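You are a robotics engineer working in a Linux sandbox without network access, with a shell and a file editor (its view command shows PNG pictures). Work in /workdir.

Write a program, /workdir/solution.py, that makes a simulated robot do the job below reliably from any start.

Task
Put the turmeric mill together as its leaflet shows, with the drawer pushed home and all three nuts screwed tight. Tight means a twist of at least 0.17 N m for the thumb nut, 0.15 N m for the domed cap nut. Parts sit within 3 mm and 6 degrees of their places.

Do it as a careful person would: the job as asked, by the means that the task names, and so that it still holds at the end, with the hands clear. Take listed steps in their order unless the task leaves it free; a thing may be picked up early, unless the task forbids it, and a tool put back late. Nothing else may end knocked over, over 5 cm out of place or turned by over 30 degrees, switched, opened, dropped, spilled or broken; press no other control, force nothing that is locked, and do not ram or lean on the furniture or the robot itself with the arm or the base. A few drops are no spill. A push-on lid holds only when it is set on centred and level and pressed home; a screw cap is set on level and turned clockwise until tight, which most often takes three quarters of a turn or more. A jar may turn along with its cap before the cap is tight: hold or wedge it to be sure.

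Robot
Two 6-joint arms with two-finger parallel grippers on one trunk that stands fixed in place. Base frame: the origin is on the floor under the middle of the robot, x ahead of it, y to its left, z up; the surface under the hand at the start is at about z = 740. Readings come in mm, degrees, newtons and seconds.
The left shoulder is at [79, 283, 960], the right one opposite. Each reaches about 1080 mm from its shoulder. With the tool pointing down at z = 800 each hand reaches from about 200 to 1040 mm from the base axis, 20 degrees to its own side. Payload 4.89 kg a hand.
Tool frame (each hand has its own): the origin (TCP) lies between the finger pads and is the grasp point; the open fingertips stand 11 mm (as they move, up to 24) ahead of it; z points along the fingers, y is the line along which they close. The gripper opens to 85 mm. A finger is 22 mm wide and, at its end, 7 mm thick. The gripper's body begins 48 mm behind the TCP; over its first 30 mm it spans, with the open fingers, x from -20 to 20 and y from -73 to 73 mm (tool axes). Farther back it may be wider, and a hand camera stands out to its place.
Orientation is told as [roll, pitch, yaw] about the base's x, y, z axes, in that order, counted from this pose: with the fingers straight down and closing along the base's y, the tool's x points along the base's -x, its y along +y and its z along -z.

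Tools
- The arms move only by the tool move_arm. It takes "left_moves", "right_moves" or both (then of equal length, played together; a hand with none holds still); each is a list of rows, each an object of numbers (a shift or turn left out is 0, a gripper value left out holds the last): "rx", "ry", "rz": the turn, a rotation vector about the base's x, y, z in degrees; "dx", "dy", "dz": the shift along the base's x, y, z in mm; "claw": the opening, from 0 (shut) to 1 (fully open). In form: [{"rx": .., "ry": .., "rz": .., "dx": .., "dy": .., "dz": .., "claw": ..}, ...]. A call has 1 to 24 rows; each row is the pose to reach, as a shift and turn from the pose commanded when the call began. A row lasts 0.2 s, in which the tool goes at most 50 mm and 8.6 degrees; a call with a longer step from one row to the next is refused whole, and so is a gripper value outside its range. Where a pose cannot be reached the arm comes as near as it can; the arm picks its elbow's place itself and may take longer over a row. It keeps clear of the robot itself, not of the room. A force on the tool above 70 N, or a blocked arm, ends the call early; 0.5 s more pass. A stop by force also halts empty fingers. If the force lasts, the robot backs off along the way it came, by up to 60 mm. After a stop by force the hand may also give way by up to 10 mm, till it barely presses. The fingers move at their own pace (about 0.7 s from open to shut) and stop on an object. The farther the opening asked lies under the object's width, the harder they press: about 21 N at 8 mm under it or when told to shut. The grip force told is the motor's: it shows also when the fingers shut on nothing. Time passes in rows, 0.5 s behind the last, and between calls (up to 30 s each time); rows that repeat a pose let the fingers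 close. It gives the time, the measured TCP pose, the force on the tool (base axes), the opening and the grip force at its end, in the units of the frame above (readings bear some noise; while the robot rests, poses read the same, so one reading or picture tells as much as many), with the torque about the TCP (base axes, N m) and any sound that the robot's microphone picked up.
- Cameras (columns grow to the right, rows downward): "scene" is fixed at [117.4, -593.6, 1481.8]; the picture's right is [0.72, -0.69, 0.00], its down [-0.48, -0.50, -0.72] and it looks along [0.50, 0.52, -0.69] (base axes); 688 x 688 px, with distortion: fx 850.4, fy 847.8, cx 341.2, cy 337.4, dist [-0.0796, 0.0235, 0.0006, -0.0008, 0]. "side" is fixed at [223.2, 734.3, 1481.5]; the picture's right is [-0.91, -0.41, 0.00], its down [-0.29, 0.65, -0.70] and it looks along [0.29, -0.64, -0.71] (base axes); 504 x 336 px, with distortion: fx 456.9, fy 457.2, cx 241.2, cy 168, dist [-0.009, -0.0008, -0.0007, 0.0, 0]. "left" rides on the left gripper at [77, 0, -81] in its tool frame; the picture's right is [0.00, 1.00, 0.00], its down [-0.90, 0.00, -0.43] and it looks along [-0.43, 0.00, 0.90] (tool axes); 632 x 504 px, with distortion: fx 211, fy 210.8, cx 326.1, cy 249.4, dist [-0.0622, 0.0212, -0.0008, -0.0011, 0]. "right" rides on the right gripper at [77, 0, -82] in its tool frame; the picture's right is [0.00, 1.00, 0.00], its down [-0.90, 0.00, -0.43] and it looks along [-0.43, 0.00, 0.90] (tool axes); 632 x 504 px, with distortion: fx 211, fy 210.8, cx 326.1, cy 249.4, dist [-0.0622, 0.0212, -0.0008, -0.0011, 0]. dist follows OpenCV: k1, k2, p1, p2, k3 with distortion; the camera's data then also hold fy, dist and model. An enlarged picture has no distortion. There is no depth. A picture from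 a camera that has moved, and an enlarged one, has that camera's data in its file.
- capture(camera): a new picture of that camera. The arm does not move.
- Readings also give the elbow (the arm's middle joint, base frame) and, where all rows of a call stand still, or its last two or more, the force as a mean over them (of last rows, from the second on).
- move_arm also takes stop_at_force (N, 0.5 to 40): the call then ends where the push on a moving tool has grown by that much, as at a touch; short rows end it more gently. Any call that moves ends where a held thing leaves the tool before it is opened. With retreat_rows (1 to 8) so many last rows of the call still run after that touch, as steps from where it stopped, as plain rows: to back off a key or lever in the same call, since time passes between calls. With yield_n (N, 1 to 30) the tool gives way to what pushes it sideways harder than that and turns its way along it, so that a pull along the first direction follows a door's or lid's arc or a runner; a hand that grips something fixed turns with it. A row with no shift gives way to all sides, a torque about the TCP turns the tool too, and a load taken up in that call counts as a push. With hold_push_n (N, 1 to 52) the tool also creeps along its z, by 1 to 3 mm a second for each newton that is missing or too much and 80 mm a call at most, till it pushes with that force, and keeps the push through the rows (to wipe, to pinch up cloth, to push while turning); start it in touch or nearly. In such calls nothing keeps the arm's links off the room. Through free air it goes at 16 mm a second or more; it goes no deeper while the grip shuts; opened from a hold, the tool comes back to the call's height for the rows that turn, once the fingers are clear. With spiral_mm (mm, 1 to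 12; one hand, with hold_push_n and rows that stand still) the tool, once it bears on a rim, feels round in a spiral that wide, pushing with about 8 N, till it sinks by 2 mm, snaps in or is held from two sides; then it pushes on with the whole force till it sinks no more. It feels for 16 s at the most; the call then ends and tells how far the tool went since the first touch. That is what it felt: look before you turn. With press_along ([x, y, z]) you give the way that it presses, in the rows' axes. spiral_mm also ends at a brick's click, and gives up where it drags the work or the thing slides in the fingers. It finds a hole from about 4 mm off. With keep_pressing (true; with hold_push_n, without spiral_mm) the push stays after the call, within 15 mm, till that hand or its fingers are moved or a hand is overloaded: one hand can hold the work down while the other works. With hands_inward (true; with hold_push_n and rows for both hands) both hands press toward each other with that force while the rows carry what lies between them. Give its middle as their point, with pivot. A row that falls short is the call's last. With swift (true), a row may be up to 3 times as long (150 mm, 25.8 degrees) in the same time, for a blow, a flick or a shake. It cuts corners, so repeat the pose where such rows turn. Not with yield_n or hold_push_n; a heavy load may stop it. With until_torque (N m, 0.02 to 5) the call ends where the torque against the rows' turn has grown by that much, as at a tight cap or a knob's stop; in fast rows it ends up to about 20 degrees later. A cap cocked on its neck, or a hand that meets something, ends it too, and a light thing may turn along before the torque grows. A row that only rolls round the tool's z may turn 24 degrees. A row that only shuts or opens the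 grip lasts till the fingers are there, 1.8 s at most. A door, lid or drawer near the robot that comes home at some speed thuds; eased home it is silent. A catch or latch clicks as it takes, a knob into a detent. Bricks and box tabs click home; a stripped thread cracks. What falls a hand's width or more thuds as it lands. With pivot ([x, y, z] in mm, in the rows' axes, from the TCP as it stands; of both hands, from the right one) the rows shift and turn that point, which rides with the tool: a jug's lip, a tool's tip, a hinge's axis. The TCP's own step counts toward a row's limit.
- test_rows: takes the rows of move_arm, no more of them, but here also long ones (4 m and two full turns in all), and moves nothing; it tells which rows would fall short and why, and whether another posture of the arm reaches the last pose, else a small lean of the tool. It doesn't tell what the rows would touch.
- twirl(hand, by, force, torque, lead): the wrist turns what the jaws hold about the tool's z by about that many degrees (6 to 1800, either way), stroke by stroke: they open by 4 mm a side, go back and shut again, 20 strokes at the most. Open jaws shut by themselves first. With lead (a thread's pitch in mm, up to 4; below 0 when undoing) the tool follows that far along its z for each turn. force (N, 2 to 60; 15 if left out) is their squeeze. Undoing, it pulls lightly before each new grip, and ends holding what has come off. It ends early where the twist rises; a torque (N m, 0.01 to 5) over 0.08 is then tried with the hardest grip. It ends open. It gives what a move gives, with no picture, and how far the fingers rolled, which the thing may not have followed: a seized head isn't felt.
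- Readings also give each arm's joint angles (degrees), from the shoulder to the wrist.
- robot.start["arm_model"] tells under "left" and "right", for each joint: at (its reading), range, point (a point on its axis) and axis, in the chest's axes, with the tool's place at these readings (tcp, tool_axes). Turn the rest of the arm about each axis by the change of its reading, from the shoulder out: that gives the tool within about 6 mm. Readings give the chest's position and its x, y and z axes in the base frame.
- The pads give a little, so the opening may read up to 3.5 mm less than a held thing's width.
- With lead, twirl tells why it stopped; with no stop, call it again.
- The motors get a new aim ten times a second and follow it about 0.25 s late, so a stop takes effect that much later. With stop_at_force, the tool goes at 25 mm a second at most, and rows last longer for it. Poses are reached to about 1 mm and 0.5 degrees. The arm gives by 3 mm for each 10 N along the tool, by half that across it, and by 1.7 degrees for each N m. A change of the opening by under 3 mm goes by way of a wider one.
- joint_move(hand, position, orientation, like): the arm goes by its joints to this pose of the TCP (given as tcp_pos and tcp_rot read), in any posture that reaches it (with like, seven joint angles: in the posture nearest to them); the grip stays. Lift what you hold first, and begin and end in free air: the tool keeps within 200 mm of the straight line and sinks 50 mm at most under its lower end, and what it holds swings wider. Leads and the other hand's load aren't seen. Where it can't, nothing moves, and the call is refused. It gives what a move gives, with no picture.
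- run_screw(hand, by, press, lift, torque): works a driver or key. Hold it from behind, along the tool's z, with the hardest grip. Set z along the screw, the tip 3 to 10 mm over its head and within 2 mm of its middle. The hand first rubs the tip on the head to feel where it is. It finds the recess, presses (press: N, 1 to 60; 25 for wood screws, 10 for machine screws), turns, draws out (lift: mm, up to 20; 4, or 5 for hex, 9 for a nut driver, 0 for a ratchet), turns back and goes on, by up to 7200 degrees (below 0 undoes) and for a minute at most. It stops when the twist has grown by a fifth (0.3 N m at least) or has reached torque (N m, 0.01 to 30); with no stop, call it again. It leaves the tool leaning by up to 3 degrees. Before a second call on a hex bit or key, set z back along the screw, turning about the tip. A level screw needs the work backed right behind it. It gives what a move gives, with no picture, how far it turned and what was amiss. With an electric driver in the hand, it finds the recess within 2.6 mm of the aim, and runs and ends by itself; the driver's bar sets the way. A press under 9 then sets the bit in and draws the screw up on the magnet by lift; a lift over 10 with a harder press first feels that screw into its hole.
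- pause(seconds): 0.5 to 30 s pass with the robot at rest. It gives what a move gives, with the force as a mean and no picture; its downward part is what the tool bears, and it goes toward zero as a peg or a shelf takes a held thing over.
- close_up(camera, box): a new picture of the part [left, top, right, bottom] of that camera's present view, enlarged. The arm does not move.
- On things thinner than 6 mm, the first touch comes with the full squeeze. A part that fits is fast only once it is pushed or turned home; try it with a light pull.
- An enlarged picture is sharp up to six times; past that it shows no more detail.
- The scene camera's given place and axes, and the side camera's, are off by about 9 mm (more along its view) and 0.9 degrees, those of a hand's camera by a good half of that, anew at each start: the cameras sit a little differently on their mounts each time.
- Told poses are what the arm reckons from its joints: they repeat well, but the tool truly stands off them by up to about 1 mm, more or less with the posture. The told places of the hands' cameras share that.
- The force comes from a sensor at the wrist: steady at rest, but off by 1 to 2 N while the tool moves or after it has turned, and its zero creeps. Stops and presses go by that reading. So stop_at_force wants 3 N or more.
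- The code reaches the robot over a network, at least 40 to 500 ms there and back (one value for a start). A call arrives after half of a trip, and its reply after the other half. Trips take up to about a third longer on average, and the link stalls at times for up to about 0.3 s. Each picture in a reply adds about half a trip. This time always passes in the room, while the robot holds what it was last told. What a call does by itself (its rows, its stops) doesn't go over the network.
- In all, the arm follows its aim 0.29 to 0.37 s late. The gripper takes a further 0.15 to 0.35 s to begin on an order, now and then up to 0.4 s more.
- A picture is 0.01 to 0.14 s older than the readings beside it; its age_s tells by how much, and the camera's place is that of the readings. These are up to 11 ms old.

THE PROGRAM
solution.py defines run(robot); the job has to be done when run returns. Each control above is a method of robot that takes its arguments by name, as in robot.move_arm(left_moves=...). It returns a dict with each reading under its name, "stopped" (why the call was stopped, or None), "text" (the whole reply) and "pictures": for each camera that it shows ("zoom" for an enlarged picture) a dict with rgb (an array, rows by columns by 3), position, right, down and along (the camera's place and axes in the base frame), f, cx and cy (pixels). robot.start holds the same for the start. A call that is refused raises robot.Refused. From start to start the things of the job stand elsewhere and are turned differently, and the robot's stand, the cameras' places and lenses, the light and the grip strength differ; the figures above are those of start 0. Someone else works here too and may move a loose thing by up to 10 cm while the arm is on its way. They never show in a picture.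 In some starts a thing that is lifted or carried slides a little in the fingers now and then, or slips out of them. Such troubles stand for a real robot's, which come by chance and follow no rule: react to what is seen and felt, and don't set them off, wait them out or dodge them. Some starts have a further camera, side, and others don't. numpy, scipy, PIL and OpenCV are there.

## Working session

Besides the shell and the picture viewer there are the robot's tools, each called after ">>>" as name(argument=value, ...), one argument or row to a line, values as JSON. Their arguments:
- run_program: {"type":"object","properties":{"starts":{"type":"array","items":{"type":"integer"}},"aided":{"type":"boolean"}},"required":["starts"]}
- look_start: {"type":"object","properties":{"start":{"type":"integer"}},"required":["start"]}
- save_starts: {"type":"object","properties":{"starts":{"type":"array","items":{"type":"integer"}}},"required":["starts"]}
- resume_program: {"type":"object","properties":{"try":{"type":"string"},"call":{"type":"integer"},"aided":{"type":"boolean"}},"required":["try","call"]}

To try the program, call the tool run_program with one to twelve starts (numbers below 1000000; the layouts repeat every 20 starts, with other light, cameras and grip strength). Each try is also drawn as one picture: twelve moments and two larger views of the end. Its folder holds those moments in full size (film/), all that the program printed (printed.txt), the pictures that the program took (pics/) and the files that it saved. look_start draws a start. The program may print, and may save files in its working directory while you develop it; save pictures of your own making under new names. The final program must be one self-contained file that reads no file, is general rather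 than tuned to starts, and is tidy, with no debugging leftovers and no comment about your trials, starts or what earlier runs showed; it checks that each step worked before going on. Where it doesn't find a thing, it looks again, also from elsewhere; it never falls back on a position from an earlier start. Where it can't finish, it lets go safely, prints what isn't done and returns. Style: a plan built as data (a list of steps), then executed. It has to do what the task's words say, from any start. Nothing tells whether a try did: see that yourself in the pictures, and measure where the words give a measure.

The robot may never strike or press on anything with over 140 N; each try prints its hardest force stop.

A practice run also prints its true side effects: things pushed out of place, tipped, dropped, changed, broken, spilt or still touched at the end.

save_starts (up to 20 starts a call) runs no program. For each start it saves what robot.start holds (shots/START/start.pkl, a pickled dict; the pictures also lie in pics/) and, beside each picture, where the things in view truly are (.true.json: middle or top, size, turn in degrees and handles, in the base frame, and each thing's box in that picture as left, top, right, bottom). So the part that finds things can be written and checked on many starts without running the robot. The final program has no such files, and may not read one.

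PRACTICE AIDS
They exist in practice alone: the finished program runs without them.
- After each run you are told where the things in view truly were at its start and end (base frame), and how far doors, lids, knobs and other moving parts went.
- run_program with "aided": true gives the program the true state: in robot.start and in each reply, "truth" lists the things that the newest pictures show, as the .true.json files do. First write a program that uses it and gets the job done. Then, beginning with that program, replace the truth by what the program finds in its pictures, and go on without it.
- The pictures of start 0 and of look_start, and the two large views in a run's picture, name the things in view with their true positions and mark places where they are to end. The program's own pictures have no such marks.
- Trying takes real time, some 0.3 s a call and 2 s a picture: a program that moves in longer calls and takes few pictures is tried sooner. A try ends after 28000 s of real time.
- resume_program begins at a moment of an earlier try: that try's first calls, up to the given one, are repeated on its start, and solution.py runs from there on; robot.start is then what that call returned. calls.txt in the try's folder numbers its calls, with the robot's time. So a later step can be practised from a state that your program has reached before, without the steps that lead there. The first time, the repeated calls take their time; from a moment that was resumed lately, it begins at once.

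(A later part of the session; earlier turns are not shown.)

```bash
cd /workdir/my; cat src/20_shapes.py
```

```text
# ---------------------------------------------------------------- the parts

ANY_TURN = tuple(range(0, 360, 10))


@dataclass(frozen=True)
class Grip:
    """How the fingers take a part."""
    spot: tuple            # where the TCP goes, in the part's frame
    width: float
    opening: float
    turns: tuple = ANY_TURN    # the hand's possible yaws, counted from the part's
    pitch: float = 0.0
    ahead: float = 0.0     # how far the TCP goes past that spot, along the hand's heading
    rough: bool = False    # whether it is good only for moving the part to a free spot

    def leaning(self, pitch):
        """A rough grip at the same spot, with the hand leaning so far and the fingertips clear of the table."""
        (cosine, sine, _), reach = heading(pitch), tip_reach(self.width)
        height = max(self.spot[2] - reach, 2.5 + 11 * abs(sine)) + reach * cosine
        return replace(self, spot=(*self.spot[:2], height), pitch=pitch, ahead=(16 - reach) * sine, rough=True)


@dataclass(frozen=True, eq=False)
class Round:
    """A round part as a solid, by which it is known and gripped when it has fallen over."""
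    corners: tuple         # (radius, height) round its section, from the foot outward and up
    waist: float           # the height along its axis at which the fingers take it then
    tilts: tuple = (90, 180)    # at which it may come to rest

    @cached_property
    def skin(self):
        corners = [(radius, 0, z) for radius, z in self.corners]
        rings = np.vstack([corners] + [line(a, b, 5)[:, :3] for a, b in pairwise(corners)])
        return np.vstack([arc(radius, z, step=5)[:, :3] for radius, _, z in rings])

    def holds(self, points):
        radii, heights = np.array(self.corners).T
        return np.hypot(points[..., 0], points[..., 1]) < np.interp(points[..., 2], heights, radii, 0, 0) - 0.3

    def creases(self, eye):
        """Samples of the edges and the skyline that show from this point."""
        corners, found = np.array(self.corners, float), []
        bands = np.roll(corners, -1, 0) - corners
        bands /= np.linalg.norm(bands, axis=1, keepdims=True)
        for (radius, z), below, above in zip(corners, np.roll(bands, 1, 0), bands):
            rim = arc(radius, z, step=1.5)
            outward = ((eye - rim[:, :3]) * np.cross(rim[:, 3:], UP)).sum(1)
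            first, second = (rise * outward > spread * (eye[2] - z) for spread, rise in (below, above))
            found.append(rim[((first != second) | first & (below @ above < 0.8)) & (radius > 0)])
        for (r0, z0), (r1, z1) in pairwise(self.corners):
            cosine = (r0 + (r1 - r0) / (z1 - z0) * (eye[2] - z0)) / max(gap(eye, (0, 0)), 1) if z1 > z0 else 1
            for side in (1, -1) if abs(cosine) < 1 else ():
                way = heading(bearing(eye) + side * np.degrees(np.arccos(cosine)))
                found.append(line(way * r0 + z0 * UP, way * r1 + z1 * UP, 1.5))
        samples = np.vstack(found)
        rays = (eye - samples[:, :3]) / np.linalg.norm(eye - samples[:, :3], axis=1, keepdims=True)
        return samples[~self.holds(samples[:, :3] + np.arange(1.0, 30)[:, None, None] * rays).any(0)]

    def outline(self, eye, tilt, *ridges):
        """Level edge samples, on a few levels, that look from this point like its edges when it rests at this tilt."""
        turn, shift = self.resting(tilt)
        samples = moved(np.vstack([self.creases((eye - shift) @ turn), *ridges]), turn, shift)
        rays = (samples[:, :3] - eye) / (samples[:, 2:3] - eye[2])
        points, ways = samples[:, :3] - rays * wrap(samples[:, 2:3], 2), samples[:, 3:] - rays * samples[:, 5:]
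        return np.hstack([points.round(3), ways / (np.linalg.norm(ways, axis=1, keepdims=True) + 1e-9)])

    def resting(self, tilt):
        """The turn and shift that lay it on the table with its top tipped toward x and its waist over the origin."""
        turn = Rotation.from_euler('y', tilt, degrees=True).as_matrix()
        return turn, at_height(-self.waist * turn[:, 2], -(self.skin @ turn[2]).min())

    def waist_height(self, tilt):
        return float(moved(self.waist * UP[None], *self.resting(tilt))[0, 2])


@dataclass(frozen=True, eq=False)
class Shape:
    """What a kind of part looks like, standing upright with its foot at the origin."""
    name: str
    edges: np.ndarray      # edges that show from any side above
    paint: str
    painted: np.ndarray    # points that have that paint
    blocks: tuple          # the tops of convex pieces that together enclose it
    grip: Grip = None
    drums: tuple = ()      # (x, radius, bottom, top) of round pieces, whose outline depends on the view
    period: float = 0.0    # the turn after which it looks the same; 0 if it is round
    match: float = 0.4     # the least score at which it counts as seen
    round: Round = None
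    tilt: float = 0.0
    spare_grips: tuple = ()

    @cached_property
    def grips(self):
        return (self.grip,)

    @cached_property
    def rough_grips(self):
        """Grips for a tight spot."""
        grips = self.spare_grips or (self.grip,)
        return tuple(grip.leaning(pitch) for grip in grips for pitch in (0, 12, -12, 30, -30))

    @cached_property
    def rests(self):
        """The shapes that it may have after a fall, the upright one first."""
        return (self, *(fallen(self, tilt) for tilt in (self.round.tilts if self.round else ())))

    def outline(self, eye):
        """Edge samples as seen from this point."""
        found = [self.edges]
        for x, radius, bottom, top in self.drums:
            toward = bearing(eye - [x, 0, 0])
            half = np.degrees(np.arccos(min(0.9, radius / max(gap(eye, (x, 0)), 1.0))))
            found.append(arc(radius, top, x, 0, step=max(radius / 8, 0.7)))
            if bottom < 4:
                found.append(arc(radius, bottom, x, 0, toward - half, toward + half, 2.0))
            for side in (half, -half):
                foot = heading(toward + side) * radius + [x, 0, 0]
                found.append(line(foot + bottom * UP, foot + top * UP, 5.0))
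                found[-1][:, 3:] = heading(bearing(eye - foot))    # looks just like an upright edge from there
        return np.vstack(found)

    @cached_property
    def solid(self):
        return np.vstack(self.blocks)

    @cached_property
    def surround(self):
        """Points on the table a little way round it."""
        points = disc(self.radius + 18, 0)
        distance = cKDTree(self.solid[:, :2]).query(points[:, :2])[0]
        return points[(distance > 10) & (distance < 19)]

    @cached_property
    def radius(self):
        return float(np.hypot(self.solid[:, 0], self.solid[:, 1]).max())

    @cached_property
    def height(self):
        return float(self.solid[:, 2].max())


class BoxShape(Shape):
    def outline(self, eye):
        """The top plate's edges, and those under it that it doesn't hide."""
        low = np.vstack([frame(-half, half, -half, half, z, 10) for half, z in ((PLATE, 60.5), (75, 12), (75, 0))])
        for z in (62, BOX_TOP):
            crossing = low[:, :2] + (eye[:2] - low[:, :2]) * (z - low[:, 2:3]) / (eye[2] - low[:, 2:3])
            low = low[np.abs(crossing).max(1) > PLATE + (z == BOX_TOP)]
        return np.vstack([self.edges, low])


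@dataclass(frozen=True, eq=False)
class Fallen(Shape):
    """A round part, or one with a round piece to take it by, that has fallen over with its top tipped toward its x."""
    upright: Shape = None
    foot: tuple = (0, 0)   # of the whole part, from the round piece's foot
    lean: float = 0.0      # the way in which it has tipped, in the upright part's frame
    ridges: tuple = ()     # the edges of the other pieces, in the round piece's frame
    floor: float = 0.0     # how far the fingers have to stay above the round piece's foot

    @property
    def rests(self):
        return self.upright.rests

    def outline(self, eye):
        return self.round.outline(eye, self.tilt, *self.ridges)

    @cached_property
    def next_tilt(self):
        """How it rests after it has been turned toward upright as far as a hand can do it in one go."""
        return 90 * ((self.tilt - 15) // 90)

    @cached_property
    def grips(self):
        """The plain grip, and one that leans so that the fingers clear the table both before and after that turn."""
        pitches = (self.tilt - self.next_tilt) * np.array([1, -2]) / 3
        cosines, sines = np.cos(np.radians(pitches)), np.sin(np.radians(pitches))
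        heights = np.array([self.round.waist_height(tilt) for tilt in (self.tilt, self.next_tilt)])
        room = np.minimum(heights - [0, self.floor], 20) - [2, -2] - 11 * np.abs(sines)
        aside = np.clip(np.linalg.solve(np.column_stack([cosines, -sines]), room)[1], -7, 7)
        back = tip_reach(self.grip.width) - ((room + aside * sines) / cosines).min()
        spot = (back * sines[0] - aside * cosines[0], 0, heights[0] + back * cosines[0] + aside * sines[0])
        return self.grip, replace(self.grip, spot=spot, turns=(180,), pitch=pitches[0])


@cache
def fallen(upright, tilt):
    """The shape that a round part has when it rests at this tilt."""
    if tilt == 0:
        return upright
    body, grip = upright.round, upright.grip
    skin, waist = moved(body.skin, *body.resting(tilt)), body.waist_height(tilt)
    inside = moved(body.skin * [0.85, 0.85, 1], *body.resting(tilt))
    grip = Grip((0, 0, max(waist - 8, 2.5) + tip_reach(grip.width)), grip.width, grip.opening, (0, 180))
    spares = [replace(grip, turns=ANY_TURN)] if skin[:, 0].max() < 60 else [
        Grip((x, 0, grip.spot[2]), grip.width, 32, (-30, 0, 30, 150, 180, 210)) for x in (0, 22, 44)]
    shape = Fallen(upright.name, None, upright.paint, inside[inside[:, 2] > waist][::4].round(), (skin,), grip,
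                   period=360, match=0.3, round=body, tilt=tilt, spare_grips=tuple(spares), upright=upright)
    return replace(shape, edges=shape.outline(200 * UP))


class HopperShape(Shape):
    @cached_property
    def rests(self):
        """On its side it rests on its flange and its rim, and can roll only till an ear touches the table."""
        side = fallen(self, 81)
        return self, replace(side, blocks=(*side.blocks, slab(-50, -36, -90, 90, 70)), spare_grips=(), lean=90)


class CrankShape(Shape):
    @cached_property
    def rests(self):
        return self, self.lying(1), self.lying(-1)

    def lying(self, side):
        """The crank on one of its sides, where it rests on the knob's flank and the hub's rim."""
        def from_knob(samples):
            return moved(samples, spin(-90 * side), [0, side * KNOB_X, 0])

        knob = fallen(KNOB, 79)
        ridges = [arc(12, z, start=90 + 90 * side, end=270 + 90 * side, step=1.5) for z in (0, 10)]
        ridges += [line((10, -7.3 * side, z), (82, -7.3 * side, z), 1.5) for z in (0, 5)]
        flank = np.vstack([line((14, -7.3 * side, 2.5), (80, -7.3 * side, 2.5)), ridges[0][::2] + [0, 0, 5, 0, 0, 0]])
        flank, bulk = (moved(from_knob(points[:, :3]), *KNOB.round.resting(knob.tilt))
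                       for points in (flank, np.vstack(ridges)))
        spares = (knob.grip, Grip((-7, 0, 25), 37, 56, (90, 270)), Grip((-20, side * KNOB_X, 27), 10, 28, (90, 270)))
        shape = replace(knob, name=self.name, paint=self.paint, painted=flank.round(), blocks=(*knob.blocks, bulk[::3]),
                        match=0.45, spare_grips=spares, upright=self, foot=(0, side * KNOB_X), lean=90 * side,
                        ridges=(from_knob(np.vstack(ridges)),), floor=9)
        return replace(shape, edges=shape.outline(200 * UP))


BOX_TOP, PLATE = 77.1, 71.82
KNOB_X = 76.5
STUD = 79.2

BOX = BoxShape(
    'box', np.vstack([frame(-PLATE, PLATE, -PLATE, PLATE, BOX_TOP, 5), arc(24.56, BOX_TOP)]),
    'brown', disc(62, BOX_TOP, inner=32, step=10),
    (slab(-72, 72, -72, 72, BOX_TOP), frame(-75, 75, -75, 75, 12, 5)[:, :3],
     disc(3, 94, 56, 56), disc(3, 94, -56, -56)), period=90)
DRAWER = Shape(
    'drawer', np.vstack([frame(-27.9, 27.9, -31, 55.4, 34), frame(-24, 24, -31, 51.4, 34),
                         frame(-35.7, 35.7, -38.8, -31, 42.6)]),
    'brass', slab(-3, 3, -55, -49, 24, 3),
    (slab(-28, 28, -31, 55, 34), slab(-36, 36, -39, -31, 43), slab(-7, 7, -56, -39, 28)),
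    Grip((0, -35, 36), 71.4, 81, (90, 270)), period=360, match=0.33,
    spare_grips=(*(Grip((0, y, 34), 55.8, 68, (90, 270)) for y in (0, 36)), Grip((0, -35, 55), 8, 26, (0, 180))))
RING = Shape(
    'ring burr', np.vstack([arc(22.6, 30.4), arc(19.3, 30.4)]),
    'grey', arc(21, 30.4)[:, :3], (disc(24, 30),), Grip((0, 0, 41.5), 47, 66),
    round=Round(((16, 0), (22.6, 0), (23.8, 1.3), (23.8, 29.1), (22.6, 30.4), (19.3, 30.4)), 15))
SHAFT = Shape(
    'burr shaft', arc(14.2, 1.2, step=3),
    'dark', disc(12, 1.2, inner=6, step=3), (disc(15, 25), disc(6, 126)), Grip((0, 0, 97), 11.5, 40),
    drums=((0, 6, 26, 102.5), (0, 2.9, 113, 125)), match=0.33,
    round=Round(((0, 0), (14.6, 0), (6, 25), (6, 102.5), (5, 102.5), (5, 111), (2.9, 111), (2.9, 126), (0, 126)), 48,
                (95.3,)))
HOPPER = HopperShape(
    'hopper', np.vstack([arc(40, 52), arc(36, 52, step=6)] + [
        samples for side, turn in ((1, 0), (-1, 180)) for samples in (
            arc(11.4, 4, side * STUD, 0, turn - 125, turn + 125, 2), arc(3.9, 4, side * STUD),
            line((side * 50, 8, 4), (side * 70, 8, 4)), line((side * 50, -8, 4), (side * 70, -8, 4)))]),
    'brass', np.vstack([arc(37, 52, step=10)[:, :3], slab(55, 73, -4, 4, 4), slab(-73, -55, -4, 4, 4)]),
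    (disc(40, 52), slab(-90, 90, -11, 11, 4)),
    Grip((0, 0, 48.6), 79.3, 85, (*range(-50, 51, 10), *range(130, 231, 10)), -30), period=180,
    spare_grips=(Grip((0, 0, 51), 79.3, 85),),
    round=Round(((25, 0), (33.4, 0), (33.4, 4), (28.6, 4), (28.6, 27), (40, 40.5), (40, 52), (36, 52)), 46))
THUMB_NUT = Shape(
    'thumb nut', np.vstack([arc(11.1, 16, step=2), arc(3.3, 16)]),
    'grey', disc(9, 16, inner=6, step=3), (disc(12, 16),), Grip((0, 0, 29), 23.3, 40), match=0.65,
    round=Round(((3.3, 0), (8.4, 0), (8.4, 3.5), (11.3, 3.5), (11.3, 16), (3.3, 16)), 10))
LID = Shape(
    'lid', np.vstack([arc(41, 9), arc(13.7, 25.6), arc(6.5, 25.6)]),
    'brown', disc(36, 9, inner=20, step=8), (disc(41, 11), disc(14, 26)), Grip((0, 0, 38), 27.5, 45))
COLLAR = Shape(
    'collar', np.vstack([arc(20, 12.5), arc(6.6, 12.5)]),
    'black', disc(17, 12.5, inner=10, step=4), (disc(20, 13),), Grip((0, 0, 25.5), 39.5, 56),
    drums=((0, 20, 0, 12),), match=0.5, round=Round(((6.6, 0), (20, 0), (20, 12.5), (6.6, 12.5)), 6.25, (90,)))
KNOB = Shape(
    'knob', None, 'wood', None, (), Grip((0, 0, 27), 23.7, 45),
    round=Round(((0, 5), (8.4, 5), (12.2, 26), (8, 37), (0, 37)), 25))
CRANK = CrankShape(
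    'crank', np.vstack([arc(12, 10, step=2), line((14, 7.3, 4), (60, 7.3, 4)),
                        line((14, -7.3, 4), (60, -7.3, 4)), arc(12.2, 26, KNOB_X)]),
    'black', np.vstack([slab(14, 56, -3, 3, 4), arc(8.5, 10)[:, :3]]),
    (disc(12, 10), slab(0, 84, -7, 7, 5), disc(12, 37, 76)), Grip((24, 0, 26.3), 14, 32, (0, 180)),
    drums=((0, 12, 0, 10),), period=360, match=0.45,
    spare_grips=(*(Grip((x, 0, 26.3), 14, 26, (0, 180)) for x in (24, 48)), Grip((KNOB_X, 0, 38), 23.7, 40)))
CRANK_ARM = replace(CRANK, edges=np.vstack([line((20, y, 4), (62, y, 4), 1.5) for y in (7.3, -7.3)]),
                    painted=slab(20, 56, -3, 3, 4), drums=())
CAP_NUT = Shape(
    'cap nut', arc(11, 16),
    'brass', disc(9, 16, step=3), (disc(12, 21),), Grip((0, 0, 28), 23.3, 40), drums=((0, 11, 3, 16),),
    round=Round(((3.3, 0), (8.4, 0), (8.4, 3.5), (11.3, 3.5), (11.3, 15), (9, 18.3), (5, 20.3), (0, 21)), 9,
                (90, 120, 135, 150, 165, 180)))

LOOSE_PARTS = (HOPPER, DRAWER, LID, CRANK, RING, COLLAR, SHAFT, CAP_NUT, THUMB_NUT, THUMB_NUT)


@dataclass(eq=False)
class Part:
    """One part, with the place of its foot as far as that is known."""
    shape: Shape
    place: np.ndarray = None
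    yaw: float = 0.0
    score: float = 0.0     # how well it matched the picture
    clarity: float = 0.0   # the same, by its outline alone
    fitted: bool = False
    last: np.ndarray = None    # where it was when it got lost
    slides: int = 0        # how often it has seemed to slide in the fingers

    def lose(self, near):
        self.place, self.last = None, near

    def world(self, samples):
        return moved(np.atleast_2d(np.asarray(samples, float)), spin(self.yaw), self.place)

    def point(self, x, y, z):
        return self.world([x, y, z])[0]

    def local(self, points):
        return (points - self.place) @ spin(self.yaw)


# ---------------------------------------------------------------- the hand

TILT = np.radians(25.5)
CAMERA_AXES = np.array([[0, -np.cos(TILT), -np.sin(TILT)], [1, 0, 0], [0, -np.sin(TILT), np.cos(TILT)]])
CAMERA_PLACE = np.array([77.0, 0.0, -81.0])
FULL_OPEN = 85.0
PAD_EDGES = np.vstack([
    samples for y in (42.65, -42.65) for samples in (
        line((-5, y, 11.35), (5, y, 11.35), 0.8), line((-11, y, -13.65), (-11, y, 4.35), 1.5),
        line((9.77, y + np.sign(y), 9.35), (9.77, y + 5.5 * np.sign(y), 9.35), 0.6))])


def tip_reach(opening):
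    """How far the fingertips stand ahead of the TCP."""
    return -32.3 + np.sqrt(57.15 ** 2 - (opening / 2 - 5.5) ** 2)


def gripper_blocks(opening):
    """Points on each finger and on the palm, in tool axes."""
    rings = [slab(-half, half, opening / 2, opening / 2 + thick, tip_reach(opening) - back, 7)
             for back, half, thick in ((0, 11, 7), (8, 11, 9), (17, 11, 14), (27, 13, 19), (37, 14, 26), (48, 16, 31))]
    span = 63 + 10 * opening / FULL_OPEN
    rings.append(slab(-18, 18, opening / 2, (opening / 2 + 31 + span) / 2 + 3, tip_reach(opening) - 60, 7))
    palm = [slab(-20, 20, -span, span, z, 12) for z in (-48, -63, -78)] + [arc(38, -68, step=12)[:, :3]]
    return [np.vstack(rings), np.vstack(rings) * [1, -1, 1], np.vstack(palm)]


@cache
def hand_points(opening):
    """Points on the gripper, the camera and the wrist, in tool axes."""
    wrist = [arc(45, z, step=14)[:, :3] for z in (-80, -105, -135, -165, -195)]
    camera = [slab(50, 102, -26, 26, z, 13) for z in (-70, -95)]
    return np.vstack(gripper_blocks(opening) + wrist + camera)
```

```bash
cd /workdir/my; cat rd.py; sed -n 1,200p mock.py; cat debug_tail.py; cat x_lay.py; ls /workdir/runs | wc -l; df -h /workdir | tail -1
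```

```text
"""run data: pic(run,call) -> path; view(run,call) -> View; CLI: python3 rd.py [-wN] out cols run:call,call ..."""
import glob,pickle,sys,re,cv2,numpy as np,functools
@functools.cache
def table(run):
    d=f'/workdir/runs/{run}'
    calls=[int(l.split()[0]) for l in open(d+'/log.txt') if re.match(r'\d+ close_up',l)]
    files=sorted(glob.glob(d+'/pics/*_zoom.png'),key=lambda f:int(f.split('/')[-1].split('_')[0]))
    return dict(zip(calls[::-1],files[::-1]))
def pic(run,call): return table(run)[call]
@functools.cache
def records(run): return pickle.load(open(f'/workdir/runs/{run}/views.pkl','rb'))
def view(run,call,rgb=True):
    import sol
    R=[r for r in records(run) if r[0]==call]; v=sol.View.__new__(sol.View); v.__dict__.update(R[0][1]); v.hand,v.truth=R[0][3]
    v.mount=[r[2] for r in records(run) if r[3][0]==v.hand][-1].copy(); v.guesses=[r[3] for r in R[1:]]
    if rgb: v.rgb=cv2.imread(pic(run,call))[:,:,::-1].copy()
    return v
if __name__=='__main__':
    from mont import mont
    a=sys.argv[1:]; w=480
    if a[0].startswith('-w'): w=int(a[0][2:]); a=a[1:]
    L=[]
    for s in a[2:]:
        r,c=s.split(':')
        for k in c.split(','):
            im=cv2.imread(pic(r,int(k))); cv2.putText(im,f'{r}:{k}',(4,20),0,0.7,(255,0,0),2); L.append(im)
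    mont(L,a[0],int(a[1]),w=w,h=int(w*504/632))
"""kinematic mock: python3 mock.py [-v] starts..."""
import os,sys,pickle,time,traceback,numpy as np
import sol
from sol import *
from lay import truth
SH={'mill box':BOX,'mill drawer':DRAWER,'ring burr':RING,'burr shaft':SHAFT,'mill hopper':HOPPER,'thumb nut':THUMB_NUT,'hopper lid':LID,'grind collar':COLLAR,'mill crank':CRANK,'domed cap nut':CAP_NUT}
def tpart(t):
    sh=SH[t['name']]; p=at_height(t['centre'],t['foot_top_z'][0]); y=t['yaw']
    if sh is CRANK: p=p-38.5*heading(y)
    if sh is HOPPER: y+=45
    return Part(sh,p,y)
FLOOR={'drawer':12,'ring burr':60,'burr shaft':60,'hopper':78,'thumb nut':88,'lid':123,'collar':149,'crank':163,'cap nut':179}
class Refused(Exception): pass
V='-v' in sys.argv
class Robot:
    Refused=Refused
    def __init__(s,n):
        s.start=pickle.load(open(f'/workdir/shots/{n}/start.pkl','rb')); s.r={k:v for k,v in s.start.items() if k not in('pictures','arm_model')}
        T=truth(n); s.parts=[tpart(t) for t in T if t['name'] in SH]; s.box=[p for p in s.parts if p.shape is BOX][0]
        cl=[np.zeros((0,3))]
        for t in T:
            if t['name'] not in SH and t.get('size'):
                w,h,z=t['size']; P=slab(-w/2,w/2,-h/2,h/2,z,10)
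                if 'leaf' in t['name']: P[:,2]=np.minimum(z,10+(P[:,1]+h/2)*2.6)
                if 'turnt' in t['name']: P=disc(106,20,step=10)
                cl.append(moved(P,spin(t['yaw']),at_height(t['centre'],740)))
        s.clutter=np.vstack(cl); s.clock=0; s.n=0; s.held={'left':None,'right':None}; s.turns={}; s.worst={}; s.step=''; s.picks=0; s.tq=0; s.carried=0; s.rng=np.random.default_rng(n+int(os.environ.get('SEED',0))); s.drops={k:s.rng.uniform(20,250) for k in os.environ.get('DROP','').split(',')}
        for pt in s.parts*('MOVE' in os.environ):
            if pt is s.box or s.rng.random()>float(os.environ['MOVE']): continue
            ob=np.vstack([s.clutter]+[q.world(q.shape.solid) for q in s.parts if q is not pt]); p0=pt.place
            for k in range(50):
                pt.place=p0+heading(s.rng.uniform(0,360))*s.rng.uniform(30,100)
                if clearance(pt.world(pt.shape.solid*[1,1,0]),ob)>4 and pt.place[0]>250: break
                pt.place=p0
        s.pos={h:np.array(s.r[h+'_tcp_pos']) for h in s.held}; s.rot={h:Rotation.from_euler('xyz',s.r[h+'_tcp_rot'],degrees=True) for h in s.held}; s.yaw={h:0. for h in s.held}; s.w={h:85. for h in s.held}
    def pose(s,h): return Pose(s.pos[h],s.yaw[h],-s.rot[h].as_euler('xyz',degrees=True)[1])
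    def reply(s,stopped=None):
        r={'stopped':stopped,'text':'','clock':s.clock}
        for h in s.held:
            r[h+'_tcp_pos']=list(s.pos[h]); r[h+'_tcp_rot']=list(s.rot[h].as_euler('xyz',degrees=True)); r[h+'_width']=s.w[h]
            r[h+'_joint angles']=[0,0,0,0,0,0,s.yaw[h]*(1 if h=='left' else -1)]; r[h+'_ft_torque']=[0,0,s.tq if s.held[h] else 0]; r[h+'_contact_force']=[0,0,0]; r[h+'_gripper_force']=21
        return r
    def floor(s,p):
        l=s.box.local(p.place)
        if p.shape is DRAWER: return 752 if abs(l[0])<5 and -100<l[1]<0 else 740
        if max(abs(l[:2]))<70: return 740+FLOOR[p.shape.name]-s.down(p)
        return 740
    def down(s,p): return min(6,s.turns.get(p,0)/360*(1 if p.shape is THUMB_NUT else .6))
    def note(s,key,v):
        if v<s.worst.get(key,(99,))[0]: s.worst[key]=(round(v,1),s.n)
    def grip(s,h,c):
        if c>0 or s.w[h]==0:
            if c*85>s.w[h]+.5 and s.held[h]:
                p=s.held[h].part; p.place[2]=s.floor(p); s.held[h]=None
                if V: print('   release',p.shape.name,p.place.round(),round(p.yaw))
            if not s.held[h]: s.w[h]=c*85
            return
        if s.held[h]: return
        for p in s.parts:
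            G=p.shape.grip and [g for g in p.shape.grips+p.shape.rough_grips if np.linalg.norm(p.point(*g.spot)-s.pos[h])<9 and (min(abs(wrap(s.yaw[h]-p.yaw-t)) for t in g.turns)<8 or not p.shape.period)]
            if G:
                s.carried=0
                s.w[h]=G[0].width; s.held[h]=Hold.of(p,s.pose(h)); s.picks+=s.floor(p)==740
                if V: print('   grip',h,p.shape.name,p.place.round(),'yaw',round(s.yaw[h]))
                return
            if p.shape is CRANK and np.linalg.norm(p.point(76,0,27)-s.pos[h])<20: s.w[h]=23.7; return
        s.w[h]=5.8*(gap(s.box.place,s.pos[h])<3 and abs(s.pos[h][2]-940)<3)
    def move_arm(s,left_moves=None,right_moves=None,stop_at_force=None,until_torque=None,**kw):
        s.n+=1; s.clock+=.8
        M={h:m for h,m in(('left',left_moves),('right',right_moves)) if m}
        p0=dict(s.pos); r0=dict(s.rot); N=len(list(M.values())[0]); assert 1<=N<=24
        for i in range(N):
            for h,m in M.items():
                row=m[i]; d=np.array([row.get(k,0) for k in('dx','dy','dz')]); rv=np.array([row.get(k,0) for k in('rx','ry','rz')])
                if 'claw' in row: assert 0<=row['claw']<=1
                p=p0[h]+d; R=Rotation.from_rotvec(rv,degrees=True)*r0[h]; dp=np.linalg.norm(p-s.pos[h]); dr=(R*s.rot[h].inv()).as_rotvec(degrees=True)
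                roll=dp<1e-6 and np.linalg.norm(dr[:2])<.3
                if dp>50 or np.linalg.norm(dr)>(24 if roll else 8.6): raise Refused(f'step {dp} {dr}')
                s.clock+=max(.2,dp/25 if stop_at_force else 0)
                old=s.yaw[h]; s.pos[h]=p; s.rot[h]=R; s.yaw[h]+=wrap(R.as_euler('xyz',degrees=True)[2]-s.yaw[h])
                if 'claw' in row: s.grip(h,row['claw'])
                A=JOB.arms[h=='right']; st,az,tw=A.posture(s.pose(h)); s.note(f'stretch',st); s.note('twist',175-abs(s.yaw[h]-az) if abs(s.pose(h).pitch)<1 else 175-abs(tw))
                H=s.held[h]; skip=[]
                if H and H.part.shape.tilt and s.pose(h).pitch<H.pitch-10 and not (A.hold and A.hold.rough):
                    T=H.tipped(); H.part.shape=T.part.shape; H=s.held[h]=replace(T,part=H.part)
                if H and not roll: s.carried+=dp
                if H and H.part.shape.name in s.drops and s.carried>s.drops[H.part.shape.name]:
                    pt=H.part; del s.drops[pt.shape.name]; pt.shape=s.rng.choice(pt.shape.rests[1:] or pt.shape.rests); pt.yaw=s.rng.uniform(-180,180)
                    ob=np.vstack([s.clutter]+[q.world(q.shape.solid) for q in s.parts if q is not pt])
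                    for k in range(500):
                        pt.place=at_height(s.pos[h]+s.rng.normal(size=3)*60,740)
                        if clearance(pt.world(pt.shape.solid*[1,1,0]),ob)>3 and pt.place[0]>250: break
                    print('   drop',pt.shape.name,pt.shape.tilt,pt.place.round(),round(pt.yaw))
                    s.held[h]=None; s.w[h]=0; return s.reply('the held thing left the tool')
                if H:
                    q=H.part_at(s.pose(h)); pt=H.part; skip=[pt]
                    if pt.shape in(THUMB_NUT,CAP_NUT) and s.floor(pt)>800 and roll and until_torque:
                        s.turns[pt]=s.turns.get(pt,0)+old-s.yaw[h]; pt.place[2]=s.floor(pt); s.held[h]=Hold.of(pt,s.pose(h))
                        if s.down(pt)>=6: return s.reply('the torque grew by the amount asked')
                    else:
                        s.tq=0.3*(pt.shape in(THUMB_NUT,CAP_NUT) and s.down(pt)>=6)
                        if pt.shape is CAP_NUT and s.down(pt)>=6 and not any(a.busy for a in JOB.arms):
                            [c for c in s.parts if c.shape is CRANK][0].yaw+=s.yaw[h]-old
                        pt.place,pt.yaw=q.place,q.yaw
                    f=s.floor(pt)
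                    f+=2*(abs(H.pitch)>35)
                    if pt.place[2]<f-.01 and stop_at_force and d[2]<0:
                        s.pos[h]=s.pos[h]+UP*(f-pt.place[2]); pt.place[2]=f; return s.reply('the force on the tool changed')
                elif s.w[h]==0:
                    D=[c for c in s.parts if c.shape is DRAWER][0]; l=s.box.local(s.pos[h]); ld=s.box.local(D.place); skip=[D]
                    if l[2]<60 and abs(l[0])<10 and l[1]+67>ld[1]:
                        D.place=s.box.point(0,min(l[1]+67,-31),12)
                        if l[1]+67>-31: s.pos[h]=s.box.point(l[0],-98,l[2]); return s.reply('the force')
                po=s.pose(h); hp=A.hull(po,s.w[h])
                for q in s.parts:
                    if q not in skip and gap(q.place,po.place)<260 and not(q.shape.grip and (min(gap(q.point(*g.spot),po.place) for g in q.shape.grips+q.shape.rough_grips)<5 or abs(po.pitch)>5 and gap(q.place,po.place)<30)):
                        if not (q.shape is CRANK and q.place[2]>800): s.note(f'{s.step[:14]}|hand-{q.shape.name}',clearance(hp,q.world(q.shape.solid)))
                        if H and s.floor(H.part)==740 and not(H.part.shape is DRAWER and q is s.box) and not (H.part.place[2]>800 and max(abs(s.box.local(q.place)[:2]))<70 and max(abs(s.box.local(H.part.place)[:2]))<70): s.note(f'{s.step[:14]}|held-{q.shape.name}',clearance(H.part.world(H.part.shape.solid*[1,1,0]),q.world(q.shape.solid)))
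                s.note(f'{s.step[:14]}|hand-clutter',clearance(hp,s.clutter)); s.note('hand-table',hp[:,2].min()-740+4)
                o='left' if h=='right' else 'right'; oo=s.pose(o)
                if np.linalg.norm(oo.place-po.place)<400: s.note(f'{s.step[:14]}|hand-hand',cKDTree(moved(hand_points(round(s.w[o])),oo.tool,oo.place)).query(hp)[0].min())
        return s.reply()
    def close_up(s,camera,box):
        s.n+=1; s.clock+=.4; assert box[2]>box[0]>=0 and box[3]>box[1]>=0 and box[2]<=632 and box[3]<=504,box
        ax=s.pose(camera).tool@CAMERA_AXES
        return {'stopped':None,'text':'','pictures':{'zoom':dict(rgb=np.zeros((504,632,3),np.uint8),f=400,cx=316,cy=252,right=ax[:,0],down=ax[:,1],along=ax[:,2])}}
    def pause(s,seconds): s.n+=1; s.clock+=seconds; return s.reply()
def copy(p): return Part(p.shape,p.place.copy(),p.yaw,0.9,0.9)
def measure(view,guess,mask,slack=3,hand=None):
    p=min([p for p in R.parts if p.shape.name==guess.shape.name],key=lambda p:gap(p.place,guess.place)); q=copy(p); q.place[2]=guess.place[2]
    q.yaw=guess.yaw+wrap(p.yaw-guess.yaw,p.shape.period) if p.shape.period else guess.yaw
    if p.shape.tilt!=guess.shape.tilt or gap(p.place,guess.place)>slack*1.4 or abs(p.place[2]-guess.place[2])>4: q=copy(guess); q.score=q.clarity=0.05
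    return q
def find_part(views,shape,others,base,near=None,reach=None):
    for p in R.parts:
        if p.shape is shape and inview(views,p) and not any(o.shape is shape and gap(o.place,p.place)<5 for o in others): return copy(p)
def inview(views,p): return len(views)>1 or gap(views[0].camera()[0]+50*heading(bearing(-views[0].tool[:,0])),p.place)<230
def unknown(shape,others): return [p for p in R.parts if p.shape.name==shape.name and not any(o.shape.name==shape.name and gap(o.place,p.place)<5 for o in others)]
sol.find_strays=lambda view,shape,others,base:[p.place+[4,3,0] for p in unknown(shape,others) if inview([view],p)]
sol.find_resting=lambda view,shape,near,others,*a:next((copy(p) for p in unknown(shape,others) if gap(p.place,near)<20),None)
sol.measure=measure; sol.find_part=find_part; sol.find_box=lambda *a:Part(BOX,R.box.place.copy(),wrap(R.box.yaw,90),.9)
sol.calibrate=lambda *a:(np.zeros(6),sol.find_box()); sol.support=lambda *a:(1,1); sol.map_clutter=lambda *a:R.clutter
sol.opening_contrast=lambda v,f:1. if abs(wrap(f.yaw-R.box.yaw))<10 else 0
sol.View.unhidden=lambda *a:None
exec(open('/workdir/my/mock_extra.py').read())
_att=sol.attempt
def att(job,name,*a):
    global JOB
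    JOB=job; R.step=name; c=R.clock; t=time.process_time(); ok=_att(job,name,*a)
    if V: print(f'{name}: {R.clock-c:.0f}s cpu {time.process_time()-t:.1f} call {R.n}')
    return ok
sol.attempt=att
for n in [int(a) for a in sys.argv[1:] if a!='-v']:
    R=Robot(n); t=time.process_time(); print('==',n,end=' ')
    try: sol.run(R)
    except Exception: traceback.print_exc()
    print(f'   clock {R.clock:.0f} calls {R.n} picks {R.picks} cpu {time.process_time()-t:.0f}',{k:v for k,v in R.worst.items() if v[0]<4})


# ======================================================================= DEBUG (not in the final file)
import pickle as _pk, sys as _sys, time as _time, io as _io, base64 as _b64, traceback as _tb
_LOG = open('log.txt', 'w'); _D = dict(n=0, truth={}, fresh={}, views=[], stop=None, resume=None, clock=0, inner=0, step='')
_NAMES = {'box': 'mill box', 'drawer': 'mill drawer', 'hopper': 'mill hopper', 'lid': 'hopper lid', 'collar': 'grind collar', 'crank': 'mill crank', 'cap nut': 'domed cap nut'}
def _log(*a):
    print(*a, file=_LOG, flush=True)
def _r(v, k=1):
    return np.round(np.asarray(v, float), k).tolist()
def _where():
    f, out = _sys._getframe(2), []
    while f:
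        if f.f_code.co_name not in ('call', 'attempt', '_attempt', 'run', '_run', '<module>', '<genexpr>', 'wrapped') and 'Pose' in f.f_globals:
            out.append(f.f_code.co_name)
        f = f.f_back
    return '<'.join(out[:4])
class _Proxy:
    def __init__(s, robot):
        s._r, s.start, s.Refused = robot, robot.start, robot.Refused
    def __getattr__(s, name):
        def wrapped(**kw):
            where = _where()
            try:
                r = getattr(s._r, name)(**kw)
            except s.Refused as e:
                _log('REFUSED', name, where, e); raise
            _D['n'] += 1; _D['clock'] = r.get('clock', _D['clock'])
            if 'truth' in r:
                fresh = {}
                for t in r['truth']: fresh.setdefault(t['name'], []).append(t)
                _D['truth'].update(fresh); _D['fresh'] = fresh
            hands = [h for h in ('left', 'right') if h + '_moves' in kw or kw.get('hand') == h] or (['left', 'right'] if name == 'pause' else [])
            if name == 'close_up' or name == 'capture':
                _log(_D['n'], name, kw, where)
            for h in hands:
                rows = kw.get(h + '_moves', [])
                extra = [l[:110] for l in r['text'].split('\n') if not l.startswith(('left_', 'right_', 'clock', 'chest', 'left j', 'right j'))]
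                _log(_D['n'], r['clock'], h[0], where, len(rows), {k: v for k, v in kw.items() if not k.endswith('moves')} or '', r[h + '_tcp_pos'], r[h + '_tcp_rot'], 'F', r[h + '_contact_force'], 'T', r[h + '_ft_torque'], 'w', r[h + '_width'], r[h + '_gripper_force'], 'STOP' if r['stopped'] else '', extra or '')
                arm = _D.get('job') and _D['job'].arms[h == 'right']
                if arm and arm.hold and 'truth' in r:
                    e = _truth(arm.hold.part_at(Pose(np.array(r[h + '_tcp_pos']), r[h + '_tcp_rot'][2])))
                    if e: _log('      held', e)
                if 'truth' in r and _D['step'].startswith(('screw', 'point', 'put the crank')) and 'roll' in where or 'hand_over' in where:
                    names = ['thumb nut'] if 'thumb' in _D['step'] else ['burr shaft', 'mill crank', 'domed cap nut']
                    _log('      T', ' | '.join(f"{t['name'][-5:]} {t['yaw']:.0f} z{t['foot_top_z'][0]:.0f} t{t['tilt']}" for n in names for t in _D['fresh'].get(n, [])))
            return r
        return wrapped
def _truth(part):
    ts = _D.get('fresh', {}).get(_NAMES.get(part.shape.name, part.shape.name))
    if not ts: return ''
    def foot(t):
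        p = at_height(t['centre'], t['foot_top_z'][0]) - (38.5 * heading(t['yaw']) if part.shape is CRANK else 0)
        return p, t
    p, t = min(map(foot, ts), key=lambda o: gap(o[0], part.place))
    dy = wrap(part.yaw - t['yaw'] - 45 * (part.shape is HOPPER), part.shape.period) if part.shape.period else 0
    return f"ERR {_r(part.place - p)} yaw {dy:.1f} tilt {t['tilt']}"
def _wrap(name, show):
    inner = globals()[name]
    def wrapped(*a, **k):
        _D['inner'] += 1
        try: out = inner(*a, **k)
        finally: _D['inner'] -= 1
        if not _D['inner']: _log('   ', name, show(a, out))
        return out
    globals()[name] = wrapped
def _part(p):
    return 'None' if p is None else f'{p.shape.name} {_r(p.place)} yaw {p.yaw:.1f} score {p.score:.2f} {_truth(p)}'
def _keep(view, what):
    _D['views'].append((view.number, {k: v for k, v in vars(view).items() if k in ('focal', 'middle', 'tool', 'tcp', 'opening')}, view.mount.copy(), what))
_wrap('measure', lambda a, o: (_keep(a[0], (a[1].shape.name, a[1].place.copy(), a[1].yaw, _where())), f'{_part(o)} moved {_r(o.place - a[1].place)} {o.yaw - a[1].yaw:.1f}')[1])
_wrap('find_part', lambda a, o: a[1].name + ' -> ' + _part(o))
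_wrap('find_resting', lambda a, o: f'view {a[0].number} {a[1].name} -> tilt {o and o.shape.tilt} ' + _part(o))
_wrap('find_hexagon', lambda a, o: f"{o and (_r(o.place), round(o.yaw % 60, 1))} true {_D['truth'].get('burr shaft', [{'yaw': 0}])[0]['yaw'] % 60}")
_wrap('find_box', lambda a, o: _part(o))
_wrap('calibrate', lambda a, o: f'{_r(o[0], 2)} {_part(o[1])}')
_wrap('opening_contrast', lambda a, o: f'{a[1].yaw:.0f} {o:.2f} {_truth(a[1])}')
_view = Arm.view
def _v(self, window):
    v = _view(self, window); v.number = _D['n']; _keep(v, (self.name, _D.get('fresh'))); return v
Arm.view = _v
def _constants():
    named = {k: v for k, v in globals().items() if isinstance(v, Shape)}
    for i, step in enumerate(PLAN):
        for j, a in enumerate(step[2:]):
            named[f'{step[0]}/{j}'] = a
            if hasattr(a, 'seat'): named[f'{step[0]}/{j}s'] = a.seat
    return named
def _dump(job):
    names = {id(v): k for k, v in _constants().items()}
    class P(_pk.Pickler):
        def persistent_id(s, o):
            if isinstance(o, _Proxy): return 'robot'
            if isinstance(o, View) or (isinstance(o, dict) and ('rgb' in o or 'pictures' in o)): return 'none'
            if isinstance(o, type) and o.__module__ == __name__: return 'class ' + o.__name__
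            return names.get(id(o))
    b = _io.BytesIO(); P(b).dump(job); return b.getvalue()
def _load(data, robot):
    named = _constants()
    class U(_pk.Unpickler):
        def persistent_load(s, k):
            return robot if k == 'robot' else None if k == 'none' else globals()[k[6:]] if k.startswith('class ') else named[k]
    return U(_io.BytesIO(data)).load()
_attempt0 = attempt
class _End(BaseException): pass
def _attempt(job, name, *a):
    _D['job'] = job; _D['step'] = name; action = a[0]
    def traced(*b):
        try: return action(*b)
        except Trouble: raise
        except Exception:
            _log(_tb.format_exc()); raise
    a = (traced,) + a[1:]
    if name == _D['stop']: raise _End()
    _log(f'### {name} @call {_D["n"]} clock {_D["clock"]} cpu {_time.process_time():.0f}')
    try: open(f'state_{_D["n"]}_{name.replace(" ", "_")}.pkl', 'wb').write(_dump(job))
    except Exception as e: _log('no state', repr(e))
    try: return _attempt0(job, name, *a)
    finally: _pk.dump(_D['views'], open('views.pkl', 'wb'))
attempt = _attempt
_print = print
def print(*a, **k):
    if 'file' not in k:
        _print('!!!', _D['n'], *a, file=_LOG, flush=True); a = (_D['n'],) + a
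        _print('    ALL', '; '.join(f"{n} {_r(t['centre'][:2], 0)} z{t['foot_top_z']} y{t['yaw']} t{t['tilt']}" for n, ts in _D.get('fresh', {}).items() for t in ts if 'foot_top_z' in t), file=_LOG, flush=True)
    _print(*a, **k)
_run, _Job = run, Job
def run(robot):
    global Job, PLAN
    robot = _Proxy(robot)
    if _D['resume']:
        _D['n'], name, data, lens = _D['resume']
        job = _load(_b64.b64decode(data), robot)
        readings = dict(robot.start)
        for arm in job.arms:
            arm.readings = {**readings} if arm is job.arms[0] else job.arms[0].readings
            arm.lens = dict(lens[arm.name], rgb=np.zeros((504, 632, 3)))
        job.views = []
        k = [s[0] for s in PLAN].index(name)
        _keepc = _constants(); globals()['_constants'] = lambda: _keepc
        PLAN = PLAN[k:]
        Job = lambda robot: job; Job.clear_hands = _Job.clear_hands
        if 'left_tcp_pos' not in readings: job.arms[0].call('pause', seconds=0.5)
    try: _run(robot)
    except _End: print('ended early')
    except Exception:
        _log(_tb.format_exc()); print(_tb.format_exc()[-500:])
    _log('END clock', _D['clock'], 'cpu', _time.process_time())
def _lay(job):
    part=job.loose(HOPPER)[0]
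    arm=job.arms[1]
    grip=Grip((0,0,48.6),79.3,85,(90,270),-30)
    gs=[Grasp(0,0,arm,part,grip,t) for t in grip.turns]
    g=min((g for g in gs if arm.reaches(g.pose())),key=lambda g:abs(g.pose().yaw))
    if not job.pick(g): raise Trouble('no pick')
    arm.hold=None
    p=arm.aim.at(arm.table+150); arm.move(p)
    p=replace(p,pitch=51); arm.move(p)
    arm.move(p.at(arm.table+70)); arm.move(p.at(arm.table+30),step=CAREFUL,feel=4)
    arm.open(85); arm.move(arm.aim.shifted(-60*arm.aim.tool[:,2])); arm.move(arm.aim.shifted(120*UP))
    part.lose(part.place)
    print('laid')
PLAN[4:]=[('lay the hopper',_lay),PLAN[8]]
120
/dev/vda        252G  5.1G   77G   7% /
```

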